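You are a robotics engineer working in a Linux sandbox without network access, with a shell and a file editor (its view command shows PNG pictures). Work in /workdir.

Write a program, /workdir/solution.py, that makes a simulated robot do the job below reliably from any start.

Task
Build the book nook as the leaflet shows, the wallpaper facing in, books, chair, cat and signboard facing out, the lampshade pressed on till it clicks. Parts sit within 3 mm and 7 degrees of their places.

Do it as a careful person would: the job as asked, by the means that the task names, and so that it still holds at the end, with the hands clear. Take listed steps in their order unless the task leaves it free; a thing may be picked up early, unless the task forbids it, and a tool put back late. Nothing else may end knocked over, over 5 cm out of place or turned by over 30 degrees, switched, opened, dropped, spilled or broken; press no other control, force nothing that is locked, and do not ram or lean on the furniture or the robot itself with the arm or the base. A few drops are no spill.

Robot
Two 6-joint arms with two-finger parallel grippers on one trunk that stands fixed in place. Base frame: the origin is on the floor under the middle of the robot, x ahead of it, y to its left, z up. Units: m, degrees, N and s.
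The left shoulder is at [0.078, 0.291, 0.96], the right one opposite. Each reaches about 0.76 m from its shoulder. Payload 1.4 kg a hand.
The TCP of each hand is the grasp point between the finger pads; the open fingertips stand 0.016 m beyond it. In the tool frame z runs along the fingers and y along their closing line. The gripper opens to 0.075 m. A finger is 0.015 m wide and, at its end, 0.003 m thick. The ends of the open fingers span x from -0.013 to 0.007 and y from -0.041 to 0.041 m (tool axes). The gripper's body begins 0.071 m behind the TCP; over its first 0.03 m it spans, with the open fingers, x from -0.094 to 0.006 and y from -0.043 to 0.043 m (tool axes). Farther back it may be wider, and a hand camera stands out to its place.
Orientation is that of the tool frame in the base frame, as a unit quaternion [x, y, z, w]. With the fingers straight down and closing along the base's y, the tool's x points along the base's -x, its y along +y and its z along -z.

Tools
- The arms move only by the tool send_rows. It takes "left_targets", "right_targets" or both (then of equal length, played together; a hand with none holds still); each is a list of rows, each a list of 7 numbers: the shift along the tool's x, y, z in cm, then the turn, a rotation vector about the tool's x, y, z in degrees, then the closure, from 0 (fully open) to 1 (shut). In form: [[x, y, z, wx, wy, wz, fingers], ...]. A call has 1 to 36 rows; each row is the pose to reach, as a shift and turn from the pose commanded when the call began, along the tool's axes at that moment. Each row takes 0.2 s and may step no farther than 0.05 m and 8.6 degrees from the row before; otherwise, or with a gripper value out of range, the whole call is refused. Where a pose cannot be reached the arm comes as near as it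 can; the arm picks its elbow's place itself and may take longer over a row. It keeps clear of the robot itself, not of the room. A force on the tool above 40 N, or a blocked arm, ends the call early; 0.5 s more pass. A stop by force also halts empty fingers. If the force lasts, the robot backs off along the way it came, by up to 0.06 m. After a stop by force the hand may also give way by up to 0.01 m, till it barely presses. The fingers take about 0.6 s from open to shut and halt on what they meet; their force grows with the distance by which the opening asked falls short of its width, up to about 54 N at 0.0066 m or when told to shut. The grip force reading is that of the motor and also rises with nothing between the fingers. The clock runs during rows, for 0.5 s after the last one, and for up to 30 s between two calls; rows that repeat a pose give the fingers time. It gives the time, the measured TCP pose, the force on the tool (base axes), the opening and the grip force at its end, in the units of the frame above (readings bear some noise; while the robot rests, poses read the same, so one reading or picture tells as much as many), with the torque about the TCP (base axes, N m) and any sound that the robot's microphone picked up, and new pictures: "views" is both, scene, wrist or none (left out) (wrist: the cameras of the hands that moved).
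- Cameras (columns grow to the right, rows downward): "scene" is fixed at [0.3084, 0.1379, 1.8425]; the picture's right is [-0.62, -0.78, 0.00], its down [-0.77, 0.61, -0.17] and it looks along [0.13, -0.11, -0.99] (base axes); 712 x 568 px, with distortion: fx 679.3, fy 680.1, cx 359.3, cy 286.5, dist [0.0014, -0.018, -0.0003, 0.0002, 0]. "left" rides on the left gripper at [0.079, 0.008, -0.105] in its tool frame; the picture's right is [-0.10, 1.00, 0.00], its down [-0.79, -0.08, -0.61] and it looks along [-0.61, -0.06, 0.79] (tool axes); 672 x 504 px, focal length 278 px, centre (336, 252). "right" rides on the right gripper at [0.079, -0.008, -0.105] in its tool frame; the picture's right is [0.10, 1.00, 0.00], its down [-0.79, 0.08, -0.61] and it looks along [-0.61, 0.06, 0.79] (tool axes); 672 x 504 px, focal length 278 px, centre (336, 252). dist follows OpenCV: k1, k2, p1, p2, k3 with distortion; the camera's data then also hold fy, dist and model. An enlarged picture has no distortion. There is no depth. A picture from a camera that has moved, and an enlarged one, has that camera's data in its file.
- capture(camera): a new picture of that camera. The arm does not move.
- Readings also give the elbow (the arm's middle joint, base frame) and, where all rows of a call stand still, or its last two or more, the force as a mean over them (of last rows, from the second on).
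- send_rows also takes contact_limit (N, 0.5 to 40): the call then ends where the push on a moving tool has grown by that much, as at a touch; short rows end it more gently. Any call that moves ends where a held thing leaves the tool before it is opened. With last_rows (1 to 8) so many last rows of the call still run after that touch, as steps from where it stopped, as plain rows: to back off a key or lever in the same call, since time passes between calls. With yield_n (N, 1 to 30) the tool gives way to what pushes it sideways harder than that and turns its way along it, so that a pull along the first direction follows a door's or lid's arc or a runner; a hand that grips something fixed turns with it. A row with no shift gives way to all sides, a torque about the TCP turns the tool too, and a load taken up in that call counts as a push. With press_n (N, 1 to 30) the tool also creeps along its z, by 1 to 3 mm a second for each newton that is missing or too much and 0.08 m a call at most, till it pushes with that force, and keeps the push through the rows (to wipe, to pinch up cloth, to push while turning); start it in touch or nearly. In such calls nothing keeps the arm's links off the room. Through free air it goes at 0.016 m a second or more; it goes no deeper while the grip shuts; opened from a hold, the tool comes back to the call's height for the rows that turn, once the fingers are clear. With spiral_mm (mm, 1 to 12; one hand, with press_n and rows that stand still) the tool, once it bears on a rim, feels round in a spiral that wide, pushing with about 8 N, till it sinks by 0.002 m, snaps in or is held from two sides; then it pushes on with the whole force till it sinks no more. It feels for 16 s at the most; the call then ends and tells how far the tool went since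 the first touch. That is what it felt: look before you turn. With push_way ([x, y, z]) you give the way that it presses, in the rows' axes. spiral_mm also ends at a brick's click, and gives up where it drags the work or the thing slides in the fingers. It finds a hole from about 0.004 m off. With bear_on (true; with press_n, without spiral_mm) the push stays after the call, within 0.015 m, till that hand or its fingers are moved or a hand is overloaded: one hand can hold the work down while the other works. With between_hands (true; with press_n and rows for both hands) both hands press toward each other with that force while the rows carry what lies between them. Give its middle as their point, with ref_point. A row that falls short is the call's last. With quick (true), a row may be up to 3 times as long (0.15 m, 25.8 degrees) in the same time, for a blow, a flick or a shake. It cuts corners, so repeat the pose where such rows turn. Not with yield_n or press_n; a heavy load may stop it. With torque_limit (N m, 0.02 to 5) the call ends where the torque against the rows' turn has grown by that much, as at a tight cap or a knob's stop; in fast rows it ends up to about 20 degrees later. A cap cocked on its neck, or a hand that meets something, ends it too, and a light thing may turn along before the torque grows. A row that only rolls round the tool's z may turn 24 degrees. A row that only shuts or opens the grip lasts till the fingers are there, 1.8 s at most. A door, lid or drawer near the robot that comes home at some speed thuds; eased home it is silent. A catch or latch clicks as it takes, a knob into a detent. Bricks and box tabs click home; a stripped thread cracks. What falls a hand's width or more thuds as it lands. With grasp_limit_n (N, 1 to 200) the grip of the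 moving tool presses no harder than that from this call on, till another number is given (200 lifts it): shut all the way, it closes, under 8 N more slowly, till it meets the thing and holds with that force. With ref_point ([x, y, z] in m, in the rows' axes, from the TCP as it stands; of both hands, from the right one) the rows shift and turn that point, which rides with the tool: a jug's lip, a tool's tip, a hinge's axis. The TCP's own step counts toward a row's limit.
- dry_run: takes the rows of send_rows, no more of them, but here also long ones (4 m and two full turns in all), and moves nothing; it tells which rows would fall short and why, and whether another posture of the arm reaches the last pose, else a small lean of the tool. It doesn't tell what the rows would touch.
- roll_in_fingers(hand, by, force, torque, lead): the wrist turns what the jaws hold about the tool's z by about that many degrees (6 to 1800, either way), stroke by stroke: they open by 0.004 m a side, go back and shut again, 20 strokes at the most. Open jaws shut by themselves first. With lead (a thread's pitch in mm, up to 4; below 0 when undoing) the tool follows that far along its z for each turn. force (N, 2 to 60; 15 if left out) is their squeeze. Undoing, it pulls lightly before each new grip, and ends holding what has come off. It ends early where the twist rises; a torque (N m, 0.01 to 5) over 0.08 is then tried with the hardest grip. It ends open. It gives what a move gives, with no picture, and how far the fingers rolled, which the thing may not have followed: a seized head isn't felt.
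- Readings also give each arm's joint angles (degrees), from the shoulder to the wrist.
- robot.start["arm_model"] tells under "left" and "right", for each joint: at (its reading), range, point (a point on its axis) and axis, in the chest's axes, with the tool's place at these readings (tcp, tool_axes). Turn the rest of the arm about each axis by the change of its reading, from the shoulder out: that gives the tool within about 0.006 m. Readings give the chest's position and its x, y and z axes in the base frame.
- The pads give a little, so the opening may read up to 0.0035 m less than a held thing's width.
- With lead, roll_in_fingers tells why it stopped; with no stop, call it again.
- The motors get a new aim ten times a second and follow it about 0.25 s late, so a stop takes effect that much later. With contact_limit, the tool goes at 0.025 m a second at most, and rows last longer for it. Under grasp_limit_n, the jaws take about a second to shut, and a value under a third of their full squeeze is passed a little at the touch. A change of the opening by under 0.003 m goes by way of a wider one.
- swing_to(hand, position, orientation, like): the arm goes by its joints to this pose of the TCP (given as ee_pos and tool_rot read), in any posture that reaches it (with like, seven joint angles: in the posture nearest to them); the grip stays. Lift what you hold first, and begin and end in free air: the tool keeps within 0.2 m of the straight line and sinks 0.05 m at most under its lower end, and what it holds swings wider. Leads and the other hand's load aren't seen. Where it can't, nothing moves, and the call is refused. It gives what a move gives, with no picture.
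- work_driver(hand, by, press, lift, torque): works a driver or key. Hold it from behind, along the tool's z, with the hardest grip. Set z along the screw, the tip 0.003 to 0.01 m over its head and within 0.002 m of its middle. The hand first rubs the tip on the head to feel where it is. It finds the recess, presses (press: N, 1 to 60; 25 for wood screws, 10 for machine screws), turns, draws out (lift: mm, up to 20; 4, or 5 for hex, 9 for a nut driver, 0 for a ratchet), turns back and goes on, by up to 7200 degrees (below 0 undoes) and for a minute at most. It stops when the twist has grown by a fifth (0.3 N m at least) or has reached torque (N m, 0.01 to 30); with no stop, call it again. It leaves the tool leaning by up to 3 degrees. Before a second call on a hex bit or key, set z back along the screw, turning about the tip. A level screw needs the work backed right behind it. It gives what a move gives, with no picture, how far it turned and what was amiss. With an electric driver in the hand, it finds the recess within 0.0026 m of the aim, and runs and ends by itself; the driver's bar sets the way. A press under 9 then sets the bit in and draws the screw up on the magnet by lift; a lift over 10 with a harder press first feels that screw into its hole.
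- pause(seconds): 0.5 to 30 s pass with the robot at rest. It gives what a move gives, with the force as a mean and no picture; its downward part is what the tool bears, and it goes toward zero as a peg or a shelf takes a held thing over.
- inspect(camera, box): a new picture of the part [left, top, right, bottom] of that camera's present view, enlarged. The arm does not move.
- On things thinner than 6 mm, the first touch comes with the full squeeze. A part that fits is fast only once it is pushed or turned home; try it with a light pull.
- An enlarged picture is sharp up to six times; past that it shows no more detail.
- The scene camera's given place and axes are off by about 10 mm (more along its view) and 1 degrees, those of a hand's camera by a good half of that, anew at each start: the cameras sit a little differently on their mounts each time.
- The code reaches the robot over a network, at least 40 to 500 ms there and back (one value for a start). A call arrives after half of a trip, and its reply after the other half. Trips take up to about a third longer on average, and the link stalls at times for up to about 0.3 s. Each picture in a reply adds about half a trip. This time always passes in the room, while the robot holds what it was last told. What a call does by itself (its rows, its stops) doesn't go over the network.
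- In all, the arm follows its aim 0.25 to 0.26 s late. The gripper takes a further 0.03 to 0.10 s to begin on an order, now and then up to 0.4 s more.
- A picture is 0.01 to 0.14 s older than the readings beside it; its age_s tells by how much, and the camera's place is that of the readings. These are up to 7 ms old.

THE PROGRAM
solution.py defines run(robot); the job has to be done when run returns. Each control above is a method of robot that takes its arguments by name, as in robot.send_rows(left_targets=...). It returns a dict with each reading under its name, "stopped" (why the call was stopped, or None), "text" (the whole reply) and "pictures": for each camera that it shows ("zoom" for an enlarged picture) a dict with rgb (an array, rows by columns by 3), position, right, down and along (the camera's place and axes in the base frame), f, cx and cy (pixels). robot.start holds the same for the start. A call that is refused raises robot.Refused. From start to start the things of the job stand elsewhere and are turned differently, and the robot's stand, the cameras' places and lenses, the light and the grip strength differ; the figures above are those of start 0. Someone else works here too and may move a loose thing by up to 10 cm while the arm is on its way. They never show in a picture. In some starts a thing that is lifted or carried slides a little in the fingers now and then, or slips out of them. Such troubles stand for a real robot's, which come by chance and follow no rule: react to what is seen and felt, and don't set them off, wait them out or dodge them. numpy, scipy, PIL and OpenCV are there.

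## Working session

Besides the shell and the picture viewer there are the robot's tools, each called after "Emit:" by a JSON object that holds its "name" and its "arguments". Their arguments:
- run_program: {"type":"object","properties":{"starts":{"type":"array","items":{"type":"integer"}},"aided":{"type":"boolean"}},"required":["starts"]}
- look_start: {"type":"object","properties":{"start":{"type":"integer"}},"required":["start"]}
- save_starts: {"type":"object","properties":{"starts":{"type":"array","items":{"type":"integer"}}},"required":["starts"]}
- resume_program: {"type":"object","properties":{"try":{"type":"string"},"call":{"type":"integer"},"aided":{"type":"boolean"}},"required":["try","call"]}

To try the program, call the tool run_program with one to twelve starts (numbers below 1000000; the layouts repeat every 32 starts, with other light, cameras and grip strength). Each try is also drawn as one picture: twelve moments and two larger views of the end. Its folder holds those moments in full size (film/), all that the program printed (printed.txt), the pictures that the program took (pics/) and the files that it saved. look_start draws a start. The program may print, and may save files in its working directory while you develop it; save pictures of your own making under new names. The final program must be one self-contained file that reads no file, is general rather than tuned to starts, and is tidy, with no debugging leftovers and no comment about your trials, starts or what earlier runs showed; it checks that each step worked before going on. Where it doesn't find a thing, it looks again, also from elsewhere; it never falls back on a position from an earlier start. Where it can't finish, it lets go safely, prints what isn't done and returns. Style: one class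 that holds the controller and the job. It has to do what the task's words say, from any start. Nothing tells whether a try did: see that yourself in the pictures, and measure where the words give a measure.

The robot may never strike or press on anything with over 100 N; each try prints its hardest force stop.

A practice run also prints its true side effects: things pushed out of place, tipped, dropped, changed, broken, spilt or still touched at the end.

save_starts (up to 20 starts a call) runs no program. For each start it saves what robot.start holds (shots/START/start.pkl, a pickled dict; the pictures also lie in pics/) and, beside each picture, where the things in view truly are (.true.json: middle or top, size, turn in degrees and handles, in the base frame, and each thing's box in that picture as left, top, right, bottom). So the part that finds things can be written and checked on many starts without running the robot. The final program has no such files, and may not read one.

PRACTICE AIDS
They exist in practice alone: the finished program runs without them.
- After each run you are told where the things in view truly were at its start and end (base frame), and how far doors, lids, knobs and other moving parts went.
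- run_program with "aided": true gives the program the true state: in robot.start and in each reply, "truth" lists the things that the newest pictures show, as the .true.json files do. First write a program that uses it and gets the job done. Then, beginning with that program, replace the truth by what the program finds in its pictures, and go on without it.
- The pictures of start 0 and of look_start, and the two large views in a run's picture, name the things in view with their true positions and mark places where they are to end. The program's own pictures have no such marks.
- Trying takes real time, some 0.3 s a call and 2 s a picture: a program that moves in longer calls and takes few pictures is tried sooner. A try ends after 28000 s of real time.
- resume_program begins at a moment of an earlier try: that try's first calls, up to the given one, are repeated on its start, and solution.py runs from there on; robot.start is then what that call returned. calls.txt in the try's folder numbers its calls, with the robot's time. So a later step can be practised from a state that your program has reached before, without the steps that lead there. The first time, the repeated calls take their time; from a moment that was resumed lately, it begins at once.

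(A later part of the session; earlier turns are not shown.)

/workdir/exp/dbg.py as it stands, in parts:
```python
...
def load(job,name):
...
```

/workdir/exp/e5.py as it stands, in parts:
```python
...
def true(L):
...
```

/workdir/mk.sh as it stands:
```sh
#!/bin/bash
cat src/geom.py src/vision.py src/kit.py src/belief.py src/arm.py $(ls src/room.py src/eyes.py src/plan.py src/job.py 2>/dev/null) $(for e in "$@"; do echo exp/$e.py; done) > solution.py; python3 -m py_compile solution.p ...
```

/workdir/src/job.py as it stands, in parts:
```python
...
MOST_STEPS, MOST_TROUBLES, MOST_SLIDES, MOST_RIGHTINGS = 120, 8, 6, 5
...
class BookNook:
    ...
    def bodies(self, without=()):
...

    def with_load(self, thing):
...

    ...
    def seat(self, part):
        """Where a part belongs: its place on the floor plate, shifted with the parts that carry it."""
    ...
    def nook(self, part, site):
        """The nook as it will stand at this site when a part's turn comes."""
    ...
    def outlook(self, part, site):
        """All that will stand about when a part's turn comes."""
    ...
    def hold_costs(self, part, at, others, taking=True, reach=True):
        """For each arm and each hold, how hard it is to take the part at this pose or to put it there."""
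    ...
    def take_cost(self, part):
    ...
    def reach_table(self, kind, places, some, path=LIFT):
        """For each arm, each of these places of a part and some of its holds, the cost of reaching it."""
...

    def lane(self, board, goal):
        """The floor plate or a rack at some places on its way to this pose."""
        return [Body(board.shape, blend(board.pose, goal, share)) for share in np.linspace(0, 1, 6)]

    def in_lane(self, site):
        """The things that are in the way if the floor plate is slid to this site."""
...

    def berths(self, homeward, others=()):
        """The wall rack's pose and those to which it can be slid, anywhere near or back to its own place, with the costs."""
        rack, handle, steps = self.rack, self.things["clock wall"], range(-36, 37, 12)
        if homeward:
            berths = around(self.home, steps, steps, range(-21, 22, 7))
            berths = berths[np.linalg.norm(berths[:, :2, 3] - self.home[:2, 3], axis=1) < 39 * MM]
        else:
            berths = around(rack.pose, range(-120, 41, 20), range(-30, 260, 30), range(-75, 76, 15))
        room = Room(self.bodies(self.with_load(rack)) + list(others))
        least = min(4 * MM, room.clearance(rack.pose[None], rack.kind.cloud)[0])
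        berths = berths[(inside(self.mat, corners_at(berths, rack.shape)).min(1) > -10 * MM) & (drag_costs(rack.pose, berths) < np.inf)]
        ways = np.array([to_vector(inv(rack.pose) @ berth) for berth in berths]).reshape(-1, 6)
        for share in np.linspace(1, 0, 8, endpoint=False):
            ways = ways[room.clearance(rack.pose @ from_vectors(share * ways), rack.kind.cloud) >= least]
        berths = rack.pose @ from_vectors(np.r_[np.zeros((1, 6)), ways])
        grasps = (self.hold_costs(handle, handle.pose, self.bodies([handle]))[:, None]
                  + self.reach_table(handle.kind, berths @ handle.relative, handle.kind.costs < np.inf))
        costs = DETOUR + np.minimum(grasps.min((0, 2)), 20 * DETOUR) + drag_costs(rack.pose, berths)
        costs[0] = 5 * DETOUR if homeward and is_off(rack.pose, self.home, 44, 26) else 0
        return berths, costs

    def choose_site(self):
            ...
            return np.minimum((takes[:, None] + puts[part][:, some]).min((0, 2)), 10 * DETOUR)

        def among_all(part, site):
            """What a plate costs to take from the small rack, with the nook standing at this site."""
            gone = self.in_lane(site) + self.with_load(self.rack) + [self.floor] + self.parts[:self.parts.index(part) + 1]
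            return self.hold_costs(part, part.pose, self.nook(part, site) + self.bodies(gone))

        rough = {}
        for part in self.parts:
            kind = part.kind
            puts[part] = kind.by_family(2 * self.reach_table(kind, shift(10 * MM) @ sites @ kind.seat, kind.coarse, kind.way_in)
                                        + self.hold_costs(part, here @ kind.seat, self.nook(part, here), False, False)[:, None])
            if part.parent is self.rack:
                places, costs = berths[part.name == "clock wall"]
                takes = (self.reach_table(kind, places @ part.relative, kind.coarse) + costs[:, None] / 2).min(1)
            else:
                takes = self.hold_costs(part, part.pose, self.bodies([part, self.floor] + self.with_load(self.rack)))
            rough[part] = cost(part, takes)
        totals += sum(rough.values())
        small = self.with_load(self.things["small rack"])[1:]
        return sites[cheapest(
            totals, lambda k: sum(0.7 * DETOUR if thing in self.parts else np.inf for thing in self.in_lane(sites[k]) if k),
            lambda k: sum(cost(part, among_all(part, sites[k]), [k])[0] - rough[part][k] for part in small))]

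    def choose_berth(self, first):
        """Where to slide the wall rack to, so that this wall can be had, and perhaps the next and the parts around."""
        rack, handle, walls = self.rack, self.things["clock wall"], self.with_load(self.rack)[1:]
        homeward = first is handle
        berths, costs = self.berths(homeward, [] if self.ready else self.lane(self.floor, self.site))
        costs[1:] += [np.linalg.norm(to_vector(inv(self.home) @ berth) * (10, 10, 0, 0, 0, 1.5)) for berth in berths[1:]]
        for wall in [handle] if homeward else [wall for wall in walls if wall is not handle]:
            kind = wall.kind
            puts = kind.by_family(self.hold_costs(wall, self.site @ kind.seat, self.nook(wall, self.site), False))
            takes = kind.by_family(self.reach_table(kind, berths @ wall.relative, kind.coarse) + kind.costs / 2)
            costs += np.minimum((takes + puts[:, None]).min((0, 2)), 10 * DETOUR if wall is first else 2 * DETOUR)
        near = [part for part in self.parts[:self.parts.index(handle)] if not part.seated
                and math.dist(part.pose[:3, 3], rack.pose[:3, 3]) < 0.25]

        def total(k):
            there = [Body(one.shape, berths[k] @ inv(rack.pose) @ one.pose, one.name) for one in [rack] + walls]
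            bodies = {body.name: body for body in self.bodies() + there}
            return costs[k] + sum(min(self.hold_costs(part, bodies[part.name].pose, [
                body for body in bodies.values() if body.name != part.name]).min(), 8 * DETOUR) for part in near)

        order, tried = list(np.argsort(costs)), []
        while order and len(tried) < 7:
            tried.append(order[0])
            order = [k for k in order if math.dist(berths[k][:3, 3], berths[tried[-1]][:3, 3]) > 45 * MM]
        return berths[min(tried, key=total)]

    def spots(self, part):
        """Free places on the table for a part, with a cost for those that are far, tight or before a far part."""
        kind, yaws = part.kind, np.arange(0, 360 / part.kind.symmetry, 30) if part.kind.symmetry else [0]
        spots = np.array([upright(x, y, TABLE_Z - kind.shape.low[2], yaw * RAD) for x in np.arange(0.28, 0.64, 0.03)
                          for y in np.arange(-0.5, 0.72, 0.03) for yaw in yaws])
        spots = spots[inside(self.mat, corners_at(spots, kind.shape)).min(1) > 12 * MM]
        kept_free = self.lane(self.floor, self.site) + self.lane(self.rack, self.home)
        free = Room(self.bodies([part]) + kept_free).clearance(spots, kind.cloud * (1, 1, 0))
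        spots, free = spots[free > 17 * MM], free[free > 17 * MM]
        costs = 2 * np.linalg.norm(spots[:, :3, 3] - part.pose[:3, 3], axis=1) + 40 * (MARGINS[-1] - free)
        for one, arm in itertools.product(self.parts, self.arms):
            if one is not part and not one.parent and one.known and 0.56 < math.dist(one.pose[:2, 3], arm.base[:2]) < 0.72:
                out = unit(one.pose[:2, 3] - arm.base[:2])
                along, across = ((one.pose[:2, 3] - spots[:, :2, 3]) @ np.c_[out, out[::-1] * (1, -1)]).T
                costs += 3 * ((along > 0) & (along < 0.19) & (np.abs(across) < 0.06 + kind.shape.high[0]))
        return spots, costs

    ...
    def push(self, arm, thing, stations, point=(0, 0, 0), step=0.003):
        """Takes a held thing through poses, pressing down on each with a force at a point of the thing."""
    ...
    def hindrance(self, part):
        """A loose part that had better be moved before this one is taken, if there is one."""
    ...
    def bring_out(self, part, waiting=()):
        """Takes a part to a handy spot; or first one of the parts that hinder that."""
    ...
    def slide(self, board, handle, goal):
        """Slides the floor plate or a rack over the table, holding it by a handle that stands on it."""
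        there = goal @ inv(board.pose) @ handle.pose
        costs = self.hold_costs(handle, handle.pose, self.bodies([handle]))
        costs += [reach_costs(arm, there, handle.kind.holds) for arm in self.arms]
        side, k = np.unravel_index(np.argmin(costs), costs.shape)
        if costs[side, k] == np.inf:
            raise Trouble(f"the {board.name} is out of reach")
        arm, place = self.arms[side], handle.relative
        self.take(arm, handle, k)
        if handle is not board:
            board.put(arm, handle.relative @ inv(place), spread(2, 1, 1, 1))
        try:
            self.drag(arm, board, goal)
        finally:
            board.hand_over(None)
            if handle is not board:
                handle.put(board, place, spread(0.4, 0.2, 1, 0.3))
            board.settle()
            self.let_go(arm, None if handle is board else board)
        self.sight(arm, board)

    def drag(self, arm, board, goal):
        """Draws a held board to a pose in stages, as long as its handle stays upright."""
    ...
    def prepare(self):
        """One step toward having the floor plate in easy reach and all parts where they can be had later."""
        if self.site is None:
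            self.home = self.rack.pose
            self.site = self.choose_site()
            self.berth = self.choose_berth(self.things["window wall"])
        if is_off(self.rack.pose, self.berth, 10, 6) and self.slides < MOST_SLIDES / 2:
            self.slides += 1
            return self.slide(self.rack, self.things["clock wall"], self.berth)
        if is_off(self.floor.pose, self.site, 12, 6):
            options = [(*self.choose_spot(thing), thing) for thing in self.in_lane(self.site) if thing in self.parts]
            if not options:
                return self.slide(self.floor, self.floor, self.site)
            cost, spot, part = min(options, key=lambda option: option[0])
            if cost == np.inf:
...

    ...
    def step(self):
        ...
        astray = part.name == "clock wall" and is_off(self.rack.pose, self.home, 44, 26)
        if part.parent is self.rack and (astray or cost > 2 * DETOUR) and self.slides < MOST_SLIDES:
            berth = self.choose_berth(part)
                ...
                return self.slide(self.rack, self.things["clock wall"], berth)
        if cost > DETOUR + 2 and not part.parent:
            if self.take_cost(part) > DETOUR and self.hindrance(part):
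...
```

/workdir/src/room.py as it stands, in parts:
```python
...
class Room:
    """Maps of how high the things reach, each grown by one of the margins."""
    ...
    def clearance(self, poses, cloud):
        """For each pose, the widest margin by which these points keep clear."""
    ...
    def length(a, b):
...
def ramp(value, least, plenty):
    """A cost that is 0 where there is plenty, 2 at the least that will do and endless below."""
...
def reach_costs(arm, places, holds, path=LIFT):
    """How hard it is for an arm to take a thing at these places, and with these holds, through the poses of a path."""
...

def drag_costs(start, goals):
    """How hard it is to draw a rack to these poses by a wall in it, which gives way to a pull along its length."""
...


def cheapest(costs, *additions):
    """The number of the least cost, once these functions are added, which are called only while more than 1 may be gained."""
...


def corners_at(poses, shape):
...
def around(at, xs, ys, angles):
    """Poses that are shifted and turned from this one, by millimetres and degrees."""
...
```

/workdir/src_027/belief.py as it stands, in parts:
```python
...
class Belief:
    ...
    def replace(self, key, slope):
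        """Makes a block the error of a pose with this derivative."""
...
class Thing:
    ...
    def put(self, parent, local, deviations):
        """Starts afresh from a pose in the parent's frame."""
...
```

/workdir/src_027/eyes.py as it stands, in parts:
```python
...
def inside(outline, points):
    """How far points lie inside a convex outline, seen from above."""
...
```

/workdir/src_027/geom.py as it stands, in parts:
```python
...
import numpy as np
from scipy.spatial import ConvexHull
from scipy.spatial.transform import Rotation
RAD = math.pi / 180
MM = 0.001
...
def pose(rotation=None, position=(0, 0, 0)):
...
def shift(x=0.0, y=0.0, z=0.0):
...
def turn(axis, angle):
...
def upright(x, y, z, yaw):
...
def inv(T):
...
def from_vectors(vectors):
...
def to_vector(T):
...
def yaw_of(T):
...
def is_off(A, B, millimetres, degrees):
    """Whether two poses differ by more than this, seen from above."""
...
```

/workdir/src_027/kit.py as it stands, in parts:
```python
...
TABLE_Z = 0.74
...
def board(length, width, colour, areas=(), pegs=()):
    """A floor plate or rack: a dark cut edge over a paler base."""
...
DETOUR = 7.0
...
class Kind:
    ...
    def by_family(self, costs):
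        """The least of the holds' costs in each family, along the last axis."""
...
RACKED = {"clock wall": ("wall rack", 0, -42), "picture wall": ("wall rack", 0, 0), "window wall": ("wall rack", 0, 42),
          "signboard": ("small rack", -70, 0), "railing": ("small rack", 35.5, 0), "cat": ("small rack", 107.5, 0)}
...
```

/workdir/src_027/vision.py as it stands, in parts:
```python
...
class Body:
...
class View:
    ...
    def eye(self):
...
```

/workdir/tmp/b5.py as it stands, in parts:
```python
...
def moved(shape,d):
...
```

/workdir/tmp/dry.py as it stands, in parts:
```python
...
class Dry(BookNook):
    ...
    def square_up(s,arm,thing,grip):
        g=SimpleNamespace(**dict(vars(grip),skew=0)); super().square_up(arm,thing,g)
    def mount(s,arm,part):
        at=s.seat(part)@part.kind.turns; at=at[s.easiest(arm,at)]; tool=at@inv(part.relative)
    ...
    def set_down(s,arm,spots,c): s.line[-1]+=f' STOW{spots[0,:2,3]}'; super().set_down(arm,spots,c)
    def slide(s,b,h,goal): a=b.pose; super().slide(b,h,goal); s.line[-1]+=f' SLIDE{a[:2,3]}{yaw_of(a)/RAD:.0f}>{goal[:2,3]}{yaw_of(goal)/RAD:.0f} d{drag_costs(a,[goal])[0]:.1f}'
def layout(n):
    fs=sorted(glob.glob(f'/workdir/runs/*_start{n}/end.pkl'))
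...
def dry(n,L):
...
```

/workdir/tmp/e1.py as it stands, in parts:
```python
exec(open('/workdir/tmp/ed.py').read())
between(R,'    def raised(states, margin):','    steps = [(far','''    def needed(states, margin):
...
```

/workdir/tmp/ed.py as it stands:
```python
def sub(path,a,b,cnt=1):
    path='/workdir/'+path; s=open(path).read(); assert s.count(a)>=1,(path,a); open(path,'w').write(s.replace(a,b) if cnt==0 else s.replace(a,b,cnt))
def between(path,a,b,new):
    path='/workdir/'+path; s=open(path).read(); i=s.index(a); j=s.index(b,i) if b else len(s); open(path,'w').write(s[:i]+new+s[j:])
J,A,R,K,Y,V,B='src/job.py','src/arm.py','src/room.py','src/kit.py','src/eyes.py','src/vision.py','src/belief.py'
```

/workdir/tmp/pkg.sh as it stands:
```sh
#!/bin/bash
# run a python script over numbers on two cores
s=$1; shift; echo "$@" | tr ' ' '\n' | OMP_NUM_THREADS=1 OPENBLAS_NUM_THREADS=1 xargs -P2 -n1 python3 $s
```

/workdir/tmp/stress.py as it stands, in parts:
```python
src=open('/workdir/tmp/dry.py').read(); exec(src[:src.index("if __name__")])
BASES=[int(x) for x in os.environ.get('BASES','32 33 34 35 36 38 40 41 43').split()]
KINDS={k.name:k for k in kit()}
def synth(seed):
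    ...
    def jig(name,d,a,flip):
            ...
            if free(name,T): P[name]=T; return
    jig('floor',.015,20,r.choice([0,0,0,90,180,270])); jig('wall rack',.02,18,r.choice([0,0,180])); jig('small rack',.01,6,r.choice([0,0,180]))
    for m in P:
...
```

```bash
cd /workdir; cat > tmp/e2.py <<'E'
exec(open('/workdir/tmp/ed.py').read())
sub('src/geom.py','from scipy.spatial import ConvexHull','from scipy import ndimage\nfrom scipy.spatial import ConvexHull')
between(J,'    def berths(self, homeward','    def spots(self, part):','''    def berths(self, homeward, others):
        """The wall rack's pose and those to which it can be slid among these bodies, or back to its place; and the costs."""
        rack, handle, steps = self.rack, self.things["clock wall"], range(-36, 37, 12)
        if homeward:
            berths = around(self.home, steps, steps, range(-24, 25, 8))
            berths = berths[np.linalg.norm(berths[:, :2, 3] - self.home[:2, 3], axis=1) < 39 * MM]
        else:
            berths = around(rack.pose, range(-120, 61, 20), range(-90, 240, 30), range(-105, 106, 15))
        room = Room([body for body in others if body.name not in [one.name for one in self.with_load(rack)]])
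        least = min(4 * MM, room.clearance(rack.pose[None], rack.kind.cloud)[0])
        on_mat = inside(self.mat, corners_at(berths, rack.shape)).min(1) > -10 * MM
        ways = np.array([to_vector(inv(rack.pose) @ berth) for berth in berths[on_mat]]).reshape(-1, 6)
        ways = ways[drag_costs(ways) < np.inf]
        for share in np.linspace(1, 0, 8, endpoint=False):
            ways = ways[room.clearance(rack.pose @ from_vectors(share * ways), rack.kind.cloud) >= least]
        ways = np.r_[np.zeros((1, 6)), ways]
        berths = rack.pose @ from_vectors(ways)
        grasps = (self.hold_costs(handle, handle.pose, [body for body in others if body.name != handle.name])[:, None]
                  + self.reach_table(handle.kind, berths @ handle.relative, handle.kind.costs < np.inf)).min((0, 2))
        costs = DETOUR + grasps + drag_costs(ways) + np.linalg.norm(ways * (10, 10, 0, 0, 0, 1.5), axis=1)
        costs[0] = 5 * DETOUR if homeward and is_off(rack.pose, self.home, 44, 26) else 0
        return berths[costs < np.inf], costs[costs < np.inf]

    def wall_costs(self, wall, berths, puts):
        """For each site and each berth of the rack, how hard it is to reach a wall with a hold that will do for its seat."""
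        takes = wall.kind.by_family(self.reach_table(wall.kind, berths @ wall.relative, wall.kind.coarse) + wall.kind.costs / 2)
        return np.minimum([(takes + put[:, None]).min((0, 2)) for put in puts.swapaxes(0, 1)], 10 * DETOUR)

    def choose_site(self):
        """Where to build, so that each part can be taken to its seat with reach to spare and few things have to be moved."""
        here, kind = self.floor.pose, self.floor.kind
        sites = around(upright(0, 0, here[2, 3], yaw_of(here)), range(370, 520, 20), range(-80, 190, 25),
                       (0, -12, 12, -28, 28, -45, 45, -65, 65, -90, 90))
        sites = np.r_[[here], sites[inside(self.mat, corners_at(sites, kind.shape)).min(1) > -3 * MM]]
        slides = self.hold_costs(self.floor, here, self.bodies([self.floor]))[:, None] + self.reach_table(kind, sites, kind.coarse)
        totals = 5 + slides.min((0, 2)) + [np.linalg.norm(to_vector(inv(here) @ site) * (10, 10, 0, 0, 0, 2)) for site in sites]
        totals[0], puts, rough = 0, {}, {}
        small, (window, picture, clock) = (self.with_load(self.things[rack])[1:] for rack in ("small rack", "wall rack"))

        def cost(part, takes, some=slice(None)):
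            takes = np.minimum(part.kind.by_family(takes), np.inf if part.name in RACKED else DETOUR)
            return np.minimum((takes[:, None] + puts[part][:, some]).min((0, 2)), 10 * DETOUR)

        def among_all(part, site):
            """What a plate costs to take from the small rack, with the nook standing at this site."""
            gone = self.in_lane(site) + self.with_load(self.rack) + [self.floor] + self.parts[:self.parts.index(part) + 1]
            return self.hold_costs(part, part.pose, self.nook(part, site) + self.bodies(gone))

        for part in self.parts:
            kind = part.kind
            puts[part] = kind.by_family(2 * self.reach_table(kind, shift(10 * MM) @ sites @ kind.seat, kind.coarse, kind.way_in)
                                        + self.hold_costs(part, here @ kind.seat, self.nook(part, here), False, False)[:, None])
            if part.parent is not self.rack:
                rough[part] = cost(part, self.hold_costs(part, part.pose, self.bodies([part, self.floor] + self.with_load(self.rack))))
        for walls in ((window, picture), (clock,)):
            berths, costs = self.berths(clock in walls, self.bodies([self.floor] + self.parts[:self.parts.index(window)]))
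            rough[walls[0]] = (costs + sum(self.wall_costs(wall, berths, puts[wall]) for wall in walls)).min(1)
        return sites[cheapest(
            totals + sum(rough.values()),
            lambda k: sum(0.7 * DETOUR if thing in self.parts else np.inf for thing in self.in_lane(sites[k]) if k),
            lambda k: sum(cost(part, among_all(part, sites[k]), [k])[0] - rough[part][k] for part in small),
            lambda k: sum(max(self.choose_berth(wall, sites[k], 2)[0] - rough[wall][k], 0) for wall in (window, clock)))]

    def choose_berth(self, first, site, tries=8):
        """The cost and the pose to slide the wall rack to, so that this part can be had, and the walls that come next."""
        *walls, clock = self.with_load(self.rack)[1:]
        walls, inverse = [clock] if first is clock else walls, inv(self.rack.pose)
        berths, costs = self.berths(first is clock, self.outlook(first, site) + [first.body] if first in walls else self.bodies())
        puts = {wall: wall.kind.by_family(self.hold_costs(wall, site @ wall.kind.seat, self.nook(wall, site), False))
                for wall in walls}

        def exact(part, berth):
            motions = {one.name: berth @ inverse for one in self.with_load(self.rack)}
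            *others, body = [Body(body.shape, motions.get(body.name, np.eye(4)) @ body.pose)
                             for body in (self.outlook(part, site) if part in walls else self.bodies([part])) + [part.body]]
            takes = part.kind.by_family(self.hold_costs(part, body.pose, others) + np.where(part.kind.square, 0, np.inf))
            return min((takes + puts.get(part, 0)).min(), 10 * DETOUR if part is first else 5 * DETOUR)

        rough = costs + (first in walls) * sum(self.wall_costs(wall, berths, puts[wall][:, None])[0] for wall in walls)
        order, tried = list(np.argsort(rough)), []
        while order and len(tried) < tries:
            k = order[0]
            tried.append((costs[k] + sum(exact(part, berths[k]) for part in (walls if first in walls else [first])), berths[k]))
            order = [i for i in order if is_off(berths[i], berths[k], 45, 25) and rough[i] < min(cost for cost, _ in tried)]
        return min(tried, key=lambda entry: entry[0])

''')
sub(J,"kept_free = self.lane(self.floor, self.site) + self.lane(self.rack, self.home)","kept_free = self.lane(self.floor, self.site) + self.lane(self.rack, self.home) + self.lane(self.rack, self.berth)")
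between(R,'def drag_costs(','def cheapest','''def drag_costs(ways):
    """How hard it is to draw a rack these ways by a wall in it, which gives way to a pull along its length."""
    x, y, *_, angle = ways.T
    along = np.maximum(np.abs(x), np.abs(x * np.cos(angle) + y * np.sin(angle)))
    return ramp(-along / np.linalg.norm([x, y, 0.09 * angle + 1e-9], axis=0), -0.65, -0.3)


''')
between(J,'            self.berth = self.choose_berth(self.things["window wall"])','        if is_off(self.floor.pose, self.site, 12, 6):','''            self.berth = self.choose_berth(self.things["window wall"], self.site)[1]
''')
sub(J,'''        for part in self.parts:
            if not part.parent and self.hold_costs(part, part.pose, self.outlook(part, self.floor.pose)).min() > DETOUR:
                if self.take_cost(part) < DETOUR or self.hindrance(part):
                    return self.bring_out(part)
        self.ready = True
''','''        for part in self.parts:
            if not part.parent and self.hold_costs(part, part.pose, self.outlook(part, self.floor.pose)).min() > DETOUR:
                if self.take_cost(part) < DETOUR or self.hindrance(part):
                    return self.bring_out(part)
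                if self.shift_rack(part):
                    return None
        self.ready = True

    def shift_rack(self, part):
        """Slides the wall rack if that makes this part easier to have, and tells whether it did."""
        if self.slides == MOST_SLIDES:
            return False
        berth = self.choose_berth(part, self.site, 8 if part.parent else 25)[1]
        if not is_off(self.rack.pose, berth, 8, 5):
            return False
        self.slides += 1
        self.slide(self.rack, self.things["clock wall"], berth)
        return True
''')
between(J,'        if part.parent is self.rack and (astray','        if cost > DETOUR + 2','''        if part.parent is self.rack and (astray or cost > DETOUR) and self.shift_rack(part):
            return None
''')
sub('tmp/dry.py',"d{drag_costs(a,[goal])[0]:.1f}","")
sub('tmp/dry.py',"def layout(n):","if os.environ.get('FAST'): Dry.way=lambda s,arm,goal,gap: goal[None]\ndef layout(n):")
E
python3 tmp/e2.py; grep -n "def from_vectors" -A8 src/*.py | head -14; grep -n "def is_off" -A6 src/*.py; time FAST=1 tmp/pkg.sh tmp/dry.py 34 42
```

```text
src/geom.py:54:def from_vectors(vectors):
src/geom.py-55-    poses = np.tile(np.eye(4), (len(vectors), 1, 1))
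src/geom.py-56-    poses[:, :3, 3] = vectors[:, :3]
src/geom.py-57-    if vectors.shape[1] > 3:
src/geom.py-58-        poses[:, :3, :3] = Rotation.from_rotvec(vectors[:, 3:]).as_matrix()
src/geom.py-59-    return poses
src/geom.py-60-
src/geom.py-61-
src/geom.py-62-def to_vector(T):
src/geom.py:82:def is_off(A, B, millimetres, degrees):
src/geom.py-83-    """Whether two poses differ by more than this, seen from above."""
src/geom.py-84-    return math.dist(A[:2, 3], B[:2, 3]) > millimetres * MM or abs(yaw_of(inv(A) @ B)) > degrees * RAD
src/geom.py-85-
src/geom.py-86-
src/geom.py-87-def unit(v):
src/geom.py-88-    return v / np.maximum(np.linalg.norm(v, axis=-1, keepdims=True), 1e-12)
34 ok sim 533s pics 176 cpu 25s 
    front be l l8 c0.2 STOW[0.4  0.31] | back bea l l30 c0.6 STOW[0.58 0.55] | floor l l15 c0.2 SLIDE[0.55 0.09]-91>[0.43 0.1 ]-91  | armchair r l0 c0.4 STOW[ 0.4  -0.29] | clock wa l l38 c1.5 SLIDE[0.62 0.3 ]-72>[0.62 0.27]-12  | window w l l38 c0.6+0.5+0.1 | picture  l l30 c0.3+0.1+0.0 | clock wa l l30 c10.6 sk26 SLIDE[0.62 0.27]-12>[0.61 0.32]-96  | clock wa l l47 c11.9 sk-26 SLIDE[0.68 0.33]-96>[0.59 0.31]-96  | clock wa l l22 c1.0+0.2+0.0 | back bea l l30 c0.4+0.3+1.1 | front be l l8 c0.3+0.2+0.0
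42 ok sim 530s pics 166 cpu 25s 
    front be l l8 c0.2 STOW[0.34 0.22] | back bea l l8 c0.2 STOW[0.4  0.46] | floor r l22 c0.2 SLIDE[0.5  0.01]-90>[ 0.37 -0.01]-90  | armchair r l15 c0.1 STOW[ 0.52 -0.11] | clock wa l l15 c0.3 SLIDE[0.56 0.24]-94>[0.56 0.24]-49  | window w l l30 c0.5+0.3+0.0 | picture  l l22 c0.3+0.2+0.0 | clock wa l l15 c0.2 SLIDE[0.56 0.24]-49>[0.54 0.26]-94  | clock wa l l30 c0.9+0.4+0.0 | back bea l l15 c0.0+0.2+1.1 | front be l l8 c0.2+0.1+0.0
real	0m26.946s
user	0m50.863s
sys	0m2.084s
```

```bash
cd /workdir; time FAST=1 tmp/pkg.sh tmp/dry.py 32 33 35 36 37 38 39 40 41 43 2>&1 | sed 's/  */ /g; s/STOW\[[^]]*\]/STOW/g' | cut -c1-520
```

```text
33 ok sim 525s pics 178 cpu 25s 
 front be l l8 c0.2 STOW | back bea l l15 c0.2 STOW | floor r l30 c0.5 SLIDE[ 0.58 -0.02]-174>[ 0.43 -0.03]-84 | green sh r l47 c3.2 sk13 STOW | armchair r l15 c0.0 STOW | clock wa l l38 c9.6 sk13 SLIDE[0.61 0.22]-91>[0.59 0.25]-31 | window w l l38 c0.7+1.5+0.1 | picture l l22 c0.3+0.2+0.0 | clock wa l l22 c10.4 sk26 SLIDE[0.59 0.25]-31>[0.58 0.25]-107 | clock wa l l47 c2.1+1.4+0.0 | back bea l l30 c0.3+0.3+1.1 | front be l l15 c0.3+0.1+0.0
32 ok sim 508s pics 165 cpu 25s 
 front be l l15 c0.2 STOW | back bea l l15 c0.2 STOW | floor l l15 c0.2 SLIDE[0.56 0.12]-87>[0.43 0.12]-87 | red shel l l53 c5.2 sk13 STOW | clock wa l l0 c0.8 SLIDE[0.57 0.31]-101>[0.55 0.31]-56 | window w l l30 c1.0+0.5+0.0 | picture l l22 c0.3+0.1+0.0 | clock wa l l8 c0.2 SLIDE[0.55 0.31]-56>[0.54 0.31]-77 | clock wa l l15 c0.4+0.2+0.0 | back bea l l15 c0.0+0.2+1.1 | front be l l15 c0.0+0.2+0.0
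36 ok sim 448s pics 150 cpu 20s 
 front be l l8 c0.2 STOW | back bea l l8 c0.2 STOW | floor l l8 c0.3 SLIDE[0.5 0.08]110>[0.37 0.04]175 | window w l l8 c0.9+0.6+0.0 | picture l l30 c0.6+0.3+0.0 | clock wa l l8 c0.4+0.1+0.0 | back bea l l8 c0.2+0.1+1.1 | front be l l8 c0.0+0.1+0.0
35 ok sim 505s pics 153 cpu 27s 
 back bea r l8 c0.1 STOW | floor l l8 c0.2 SLIDE[0.46 0.11]-178>[0.41 0.04]-178 | front be l l22 c0.4 STOW | armchair r l8 c0.0 STOW | window w l l22 c1.1+0.2+0.0 | picture l l38 c1.0+0.4+0.0 | clock wa l l8 c0.3+0.1+0.0 | back bea r l15 c0.0+0.1+1.1 | front be l l8 c0.0+0.1+0.0
37 ok sim 501s pics 154 cpu 22s 
 front be l l15 c0.2 STOW | back bea r l8 c0.1 STOW | floor l l15 c0.3 SLIDE[0.52 0.03]-89>[0.39 0.04]-101 | armchair r l15 c0.1 STOW | window w l l38 c0.9+0.5+0.2 | picture l l15 c0.3+0.1+0.0 | clock wa l l15 c2.6+0.7+0.0 | back bea r l22 c0.1+0.2+1.1 | front be l l15 c0.1+0.2+0.0
38 ok sim 553s pics 172 cpu 20s 
 front be l l22 c0.4 STOW | back bea l l30 c0.6 STOW | floor l l15 c0.3 SLIDE[0.57 0.14]-102>[0.43 0.17]-90 | red shel r l38 c0.8 STOW | green sh l l50 c2.4 STOW | clock wa l l22 c0.6 SLIDE[0.58 0.41]-66>[0.58 0.38]-21 | window w l l30 c0.4+1.2+0.0 | picture l l22 c0.2+0.1+0.0 | clock wa l l22 c0.2 SLIDE[0.58 0.38]-21>[0.57 0.37]-74 | clock wa l l8 c0.9+0.1+0.0 | back bea l l30 c0.4+0.4+1.1 | front be l l22 c0.1+0.3+0.0
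39 ok sim 498s pics 155 cpu 20s 
 front be r l8 c0.1 STOW | back bea l l8 c0.2 STOW | floor l l30 c0.6 SLIDE[0.55 0.04]-69>[0.39 0.04]-4 | armchair r l15 c0.2 STOW | window w l l15 c0.4+0.1+0.0 | picture l l8 c0.3+0.2+0.0 | clock wa l l38 c0.9+0.4+0.0 | back bea l l8 c0.1+0.1+1.1 | front be r l8 c0.0+0.1+0.0
40 ok sim 593s pics 182 cpu 27s 
 blue she l l-8 c0.5 STOW | front be l l15 c1.4 STOW | back bea l l15 c0.3 STOW | floor l l15 c0.3 SLIDE[0.56 0.12]-95>[0.43 0.14]-83 | red shel l l50 c4.2 sk-13 STOW | armchair l l22 c0.1 STOW | teapot r l43 c0.9 STOW | clock wa l l15 c0.5 SLIDE[0.54 0.37]-90>[0.56 0.34]-30 | window w l l30 c0.5+0.3+0.1 | picture l l22 c0.2+0.1+0.0 | clock wa l l15 c0.1 SLIDE[0.56 0.34]-30>[0.54 0.35]-74 | clock wa l l15 c0.4+0.2+0.0 | back bea l l15 c0.2+0.2+1.1 | front be l l15 c0.0+0.2+0.0
41 ok sim 449s pics 153 cpu 22s 
 front be l l8 c0.2 STOW | floor l l15 c0.3 SLIDE[0.51 0.06]-86>[0.43 0.07]-86 | green sh l l38 c7.7 sk26 STOW | window w l l30 c0.7+0.8+0.0 | picture l l8 c0.3+0.1+0.0 | clock wa l l22 c0.5+0.4+0.0 | back bea l l0 c2.8 STOW | back bea l l15 c0.0+0.2+1.1 | front be l l8 c0.1+0.2+0.0
43 ok sim 564s pics 175 cpu 25s 
 back bea l l15 c0.3 STOW | front be l l15 c1.5 STOW | floor l l15 c0.2 SLIDE[0.55 0.11]-92>[0.43 0.12]-92 | clock wa l l15 c0.3 SLIDE[0.54 0.31]-95>[0.52 0.37]-170 | armchair l l47 c2.1 STOW | clock wa l l8 c0.1 SLIDE[0.52 0.37]-170>[0.56 0.34]-65 | window w l l47 c3.5+0.4+0.0 | picture l l30 c0.6+0.1+0.0 | clock wa l l8 c0.2 SLIDE[0.56 0.34]-65>[0.54 0.33]-79 | clock wa l l15 c0.4+0.2+0.0 | back bea l l15 c0.0+0.3+1.1 | front be l l15 c0.0+0.2+0.0
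real	2m10.100s
user	3m46.922s
sys	0m16.208s
```

```bash
cd /workdir; cat > tmp/e3.py <<'E'
exec(open('/workdir/tmp/ed.py').read())
sub(J,'''        grasps = (self.hold_costs(handle, handle.pose, [body for body in others if body.name != handle.name])[:, None]
                  + self.reach_table(handle.kind, berths @ handle.relative, handle.kind.costs < np.inf)).min((0, 2))
''','''        grasps = self.slide_costs(handle, berths @ handle.relative, [body for body in others if body.name != handle.name]).min((0, 2))
''')
sub(J,'''    def lane(self, board, goal):''','''    def slide_costs(self, handle, goals, others):
        """For each arm, goal and hold, how hard it is to slide a thing there. A skewed hold squares it as the fingers shut."""
        kind = handle.kind
        there = kind.by_family(self.reach_table(kind, goals, kind.square))[..., kind.families]
        return self.hold_costs(handle, handle.pose, others)[:, None] + there

    def lane(self, board, goal):''')
sub(J,'''        slides = self.hold_costs(self.floor, here, self.bodies([self.floor]))[:, None] + self.reach_table(kind, sites, kind.coarse)
        totals = 5 + slides.min((0, 2)) +''','''        slides = self.slide_costs(self.floor, sites, self.bodies([self.floor]))
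        totals = 5 + slides.min((0, 2)) +''')
sub(J,'''        there = goal @ inv(board.pose) @ handle.pose
        costs = self.hold_costs(handle, handle.pose, self.bodies([handle]))
        costs += [reach_costs(arm, there, handle.kind.holds) for arm in self.arms]
''','''        costs = self.slide_costs(handle, [goal @ inv(board.pose)] @ handle.pose, self.bodies([handle]))[:, 0]
''')
sub(J,'''        takes = wall.kind.by_family(self.reach_table(wall.kind, berths @ wall.relative, wall.kind.coarse) + wall.kind.costs / 2)
''','''        kind = wall.kind
        takes = kind.by_family(self.reach_table(kind, berths @ wall.relative, slice(None)) + kind.costs / 2 + kind.skews)
''')
sub(J,"takes = part.kind.by_family(self.hold_costs(part, body.pose, others) + np.where(part.kind.square, 0, np.inf))","takes = part.kind.by_family(self.hold_costs(part, body.pose, others))")
sub('tmp/dry.py',"g=SimpleNamespace(**dict(vars(grip),skew=0)); super().square_up(arm,thing,g)","g=SimpleNamespace(**dict(vars(grip),skew=0)); super().square_up(arm,thing,g)\n    def drag(s,arm,board,goal): s.push(arm,board,[(goal,1)],step=.006)")
E
python3 tmp/e3.py; time FAST=1 tmp/pkg.sh tmp/dry.py 33 34 2>&1 | sed 's/  */ /g; s/STOW\[[^]]*\]/STOW/g' | cut -c1-720; time FAST=1 BASES="32 33 34 35 36 37 38 39 40 41 42 43" tmp/pkg.sh tmp/stress.py $(seq 0 35) > tmp/stress.txt 2>&1; sort -V tmp/stress.txt | sed 's/sim.*cpu//' | cut -c1-200
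```

```text
34 FAIL the clock wall is out of reach sim 381s pics 129 cpu 22s 
 front be l l8 c0.2 STOW | back bea l l30 c0.6 STOW | floor l l15 c0.2 SLIDE[0.55 0.09]-91>[0.43 0.1 ]-91 | armchair r l0 c0.4 STOW | clock wa l l38 c1.5 SLIDE[0.62 0.3 ]-72>[0.62 0.27]-12 | window w l l38 c0.6+0.5+0.1 | picture l l30 c0.3+0.1+0.0 | clock wa l l47 c1.4 SLIDE[0.62 0.27]-12>[0.62 0.29]-80 
33 ok sim 500s pics 165 cpu 25s 
 front be l l8 c0.2 STOW | back bea l l15 c0.2 STOW | floor r l30 c0.5 SLIDE[ 0.58 -0.02]-174>[ 0.43 -0.03]-84 | green sh r l47 c3.2 sk13 STOW | armchair r l15 c0.0 STOW | clock wa l l38 c9.6 sk13 SLIDE[0.61 0.22]-91>[0.59 0.25]-31 | window w l l38 c0.7+1.5+0.1 | picture l l22 c0.3+0.2+0.0 | clock wa l l22 c0.2 SLIDE[0.59 0.25]-31>[0.57 0.24]-91 | clock wa l l-8 c1.9 SLIDE[0.57 0.24]-91>[0.58 0.24]-115 | clock wa l l50 c2.0+0.8+0.0 | back bea l l30 c0.3+0.3+1.1 | front be l l15 c0.3+0.1+0.0
S0 32 ok  23s -87 -98 92 stows 4 slides 5 red shel l l47 c5.5 sk-26
S1 33 ok  20s 179 -93 98 stows 2 slides 3 armchair r l0 c0.6+0.1+5.4 | clock wa l l43 c15.4 sk-26
S2 34 FAIL the clock wall is out of reach  17s 175 -79 83 stows 2 slides 3 clock wa l l38 c9.9 sk13
S3 35 ok  21s 5 -78 -90 stows 3 slides 1 
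S4 36 ok  20s -87 118 -88 stows 2 slides 2 
S5 37 ok  21s 83 104 -91 stows 3 slides 3 lamp sta r l43 c4.9+0.0+0.0 | teapot r l15 c0.5+0.3+5.9
S6 38 ok  26s -95 -79 -83 stows 5 slides 3 clock wa l l30 c9.6 sk13
S7 39 ok  19s -170 -100 -95 stows 3 slides 1 
S8 40 ok  26s 97 -92 83 stows 6 slides 3 red shel l l30 c6.1 sk13
S9 41 ok  28s -75 103 95 stows 4 slides 1 
S10 42 ok  20s 93 102 105 stows 2 slides 2 
S11 43 ok  22s -93 -81 -93 stows 4 slides 4 armchair r l53 c5.1+0.3+1.2
S12 32 ok  22s -87 -99 93 stows 4 slides 3 
S13 33 FAIL the picture wall is out of reach  18s 86 93 98 stows 4 slides 1 
S14 34 FAIL the clock wall is out of reach  16s -80 110 90 stows 2 slides 1 
S15 35 ok  22s 74 120 -85 stows 3 slides 1 
S16 36 ok  23s -167 -60 -97 stows 2 slides 2 
S17 37 FAIL the clock wall is out of reach  19s 88 90 -91 stows 2 slides 1 
S18 38 ok  27s 174 -79 96 stows 5 slides 3 clock wa l l30 c10.1 sk13
S19 39 ok  20s 4 -72 -88 stows 3 slides 1 
S20 40 ok  21s 173 -97 90 stows 4 slides 4 
S21 41 ok  29s -102 90 88 stows 3 slides 1 green sh l l30 c5.4 sk-26
S22 42 ok  24s 92 -95 99 stows 3 slides 3 
S23 43 ok  28s -87 100 -88 stows 4 slides 5 clock wa l l47 c13.2 sk13 | red shel l l50 c6.5 sk-26
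S24 32 FAIL the teapot is out of reach  18s -86 -88 -81 stows 3 slides 2 
S25 33 ok  18s -89 -74 -76 stows 2 slides 1 
S26 34 FAIL the clock wall is out of reach  20s -175 -84 88 stows 5 slides 3 clock wa l l38 c9.8 sk13
S27 35 ok  20s 175 85 88 stows 2 slides 1 
S28 36 ok  20s -179 117 -98 stows 2 slides 1 
S29 37 ok  24s 174 -63 84 stows 3 slides 2 
S30 38 ok  24s -98 -72 88 stows 4 slides 3 green sh r l43 c5.0 sk26 | clock wa l l30 c9.4 sk13
S31 39 ok  20s 3 91 -97 stows 3 slides 1 
S32 40 ok  25s 177 -107 -99 stows 7 slides 1 
S33 41 ok  23s 175 -86 -85 stows 4 slides 1 green sh l l38 c6.1 sk-26 | armchair r l50 c5.6+0.3+1.2
S34 42 ok  19s -84 -80 -75 stows 2 slides 1 
S35 43 ok  23s -90 -103 -90 stows 3 slides 3 
real	0m26.263s
user	0m45.677s
sys	0m3.466s

real	7m14.297s
user	13m9.583s
sys	0m55.495s
```

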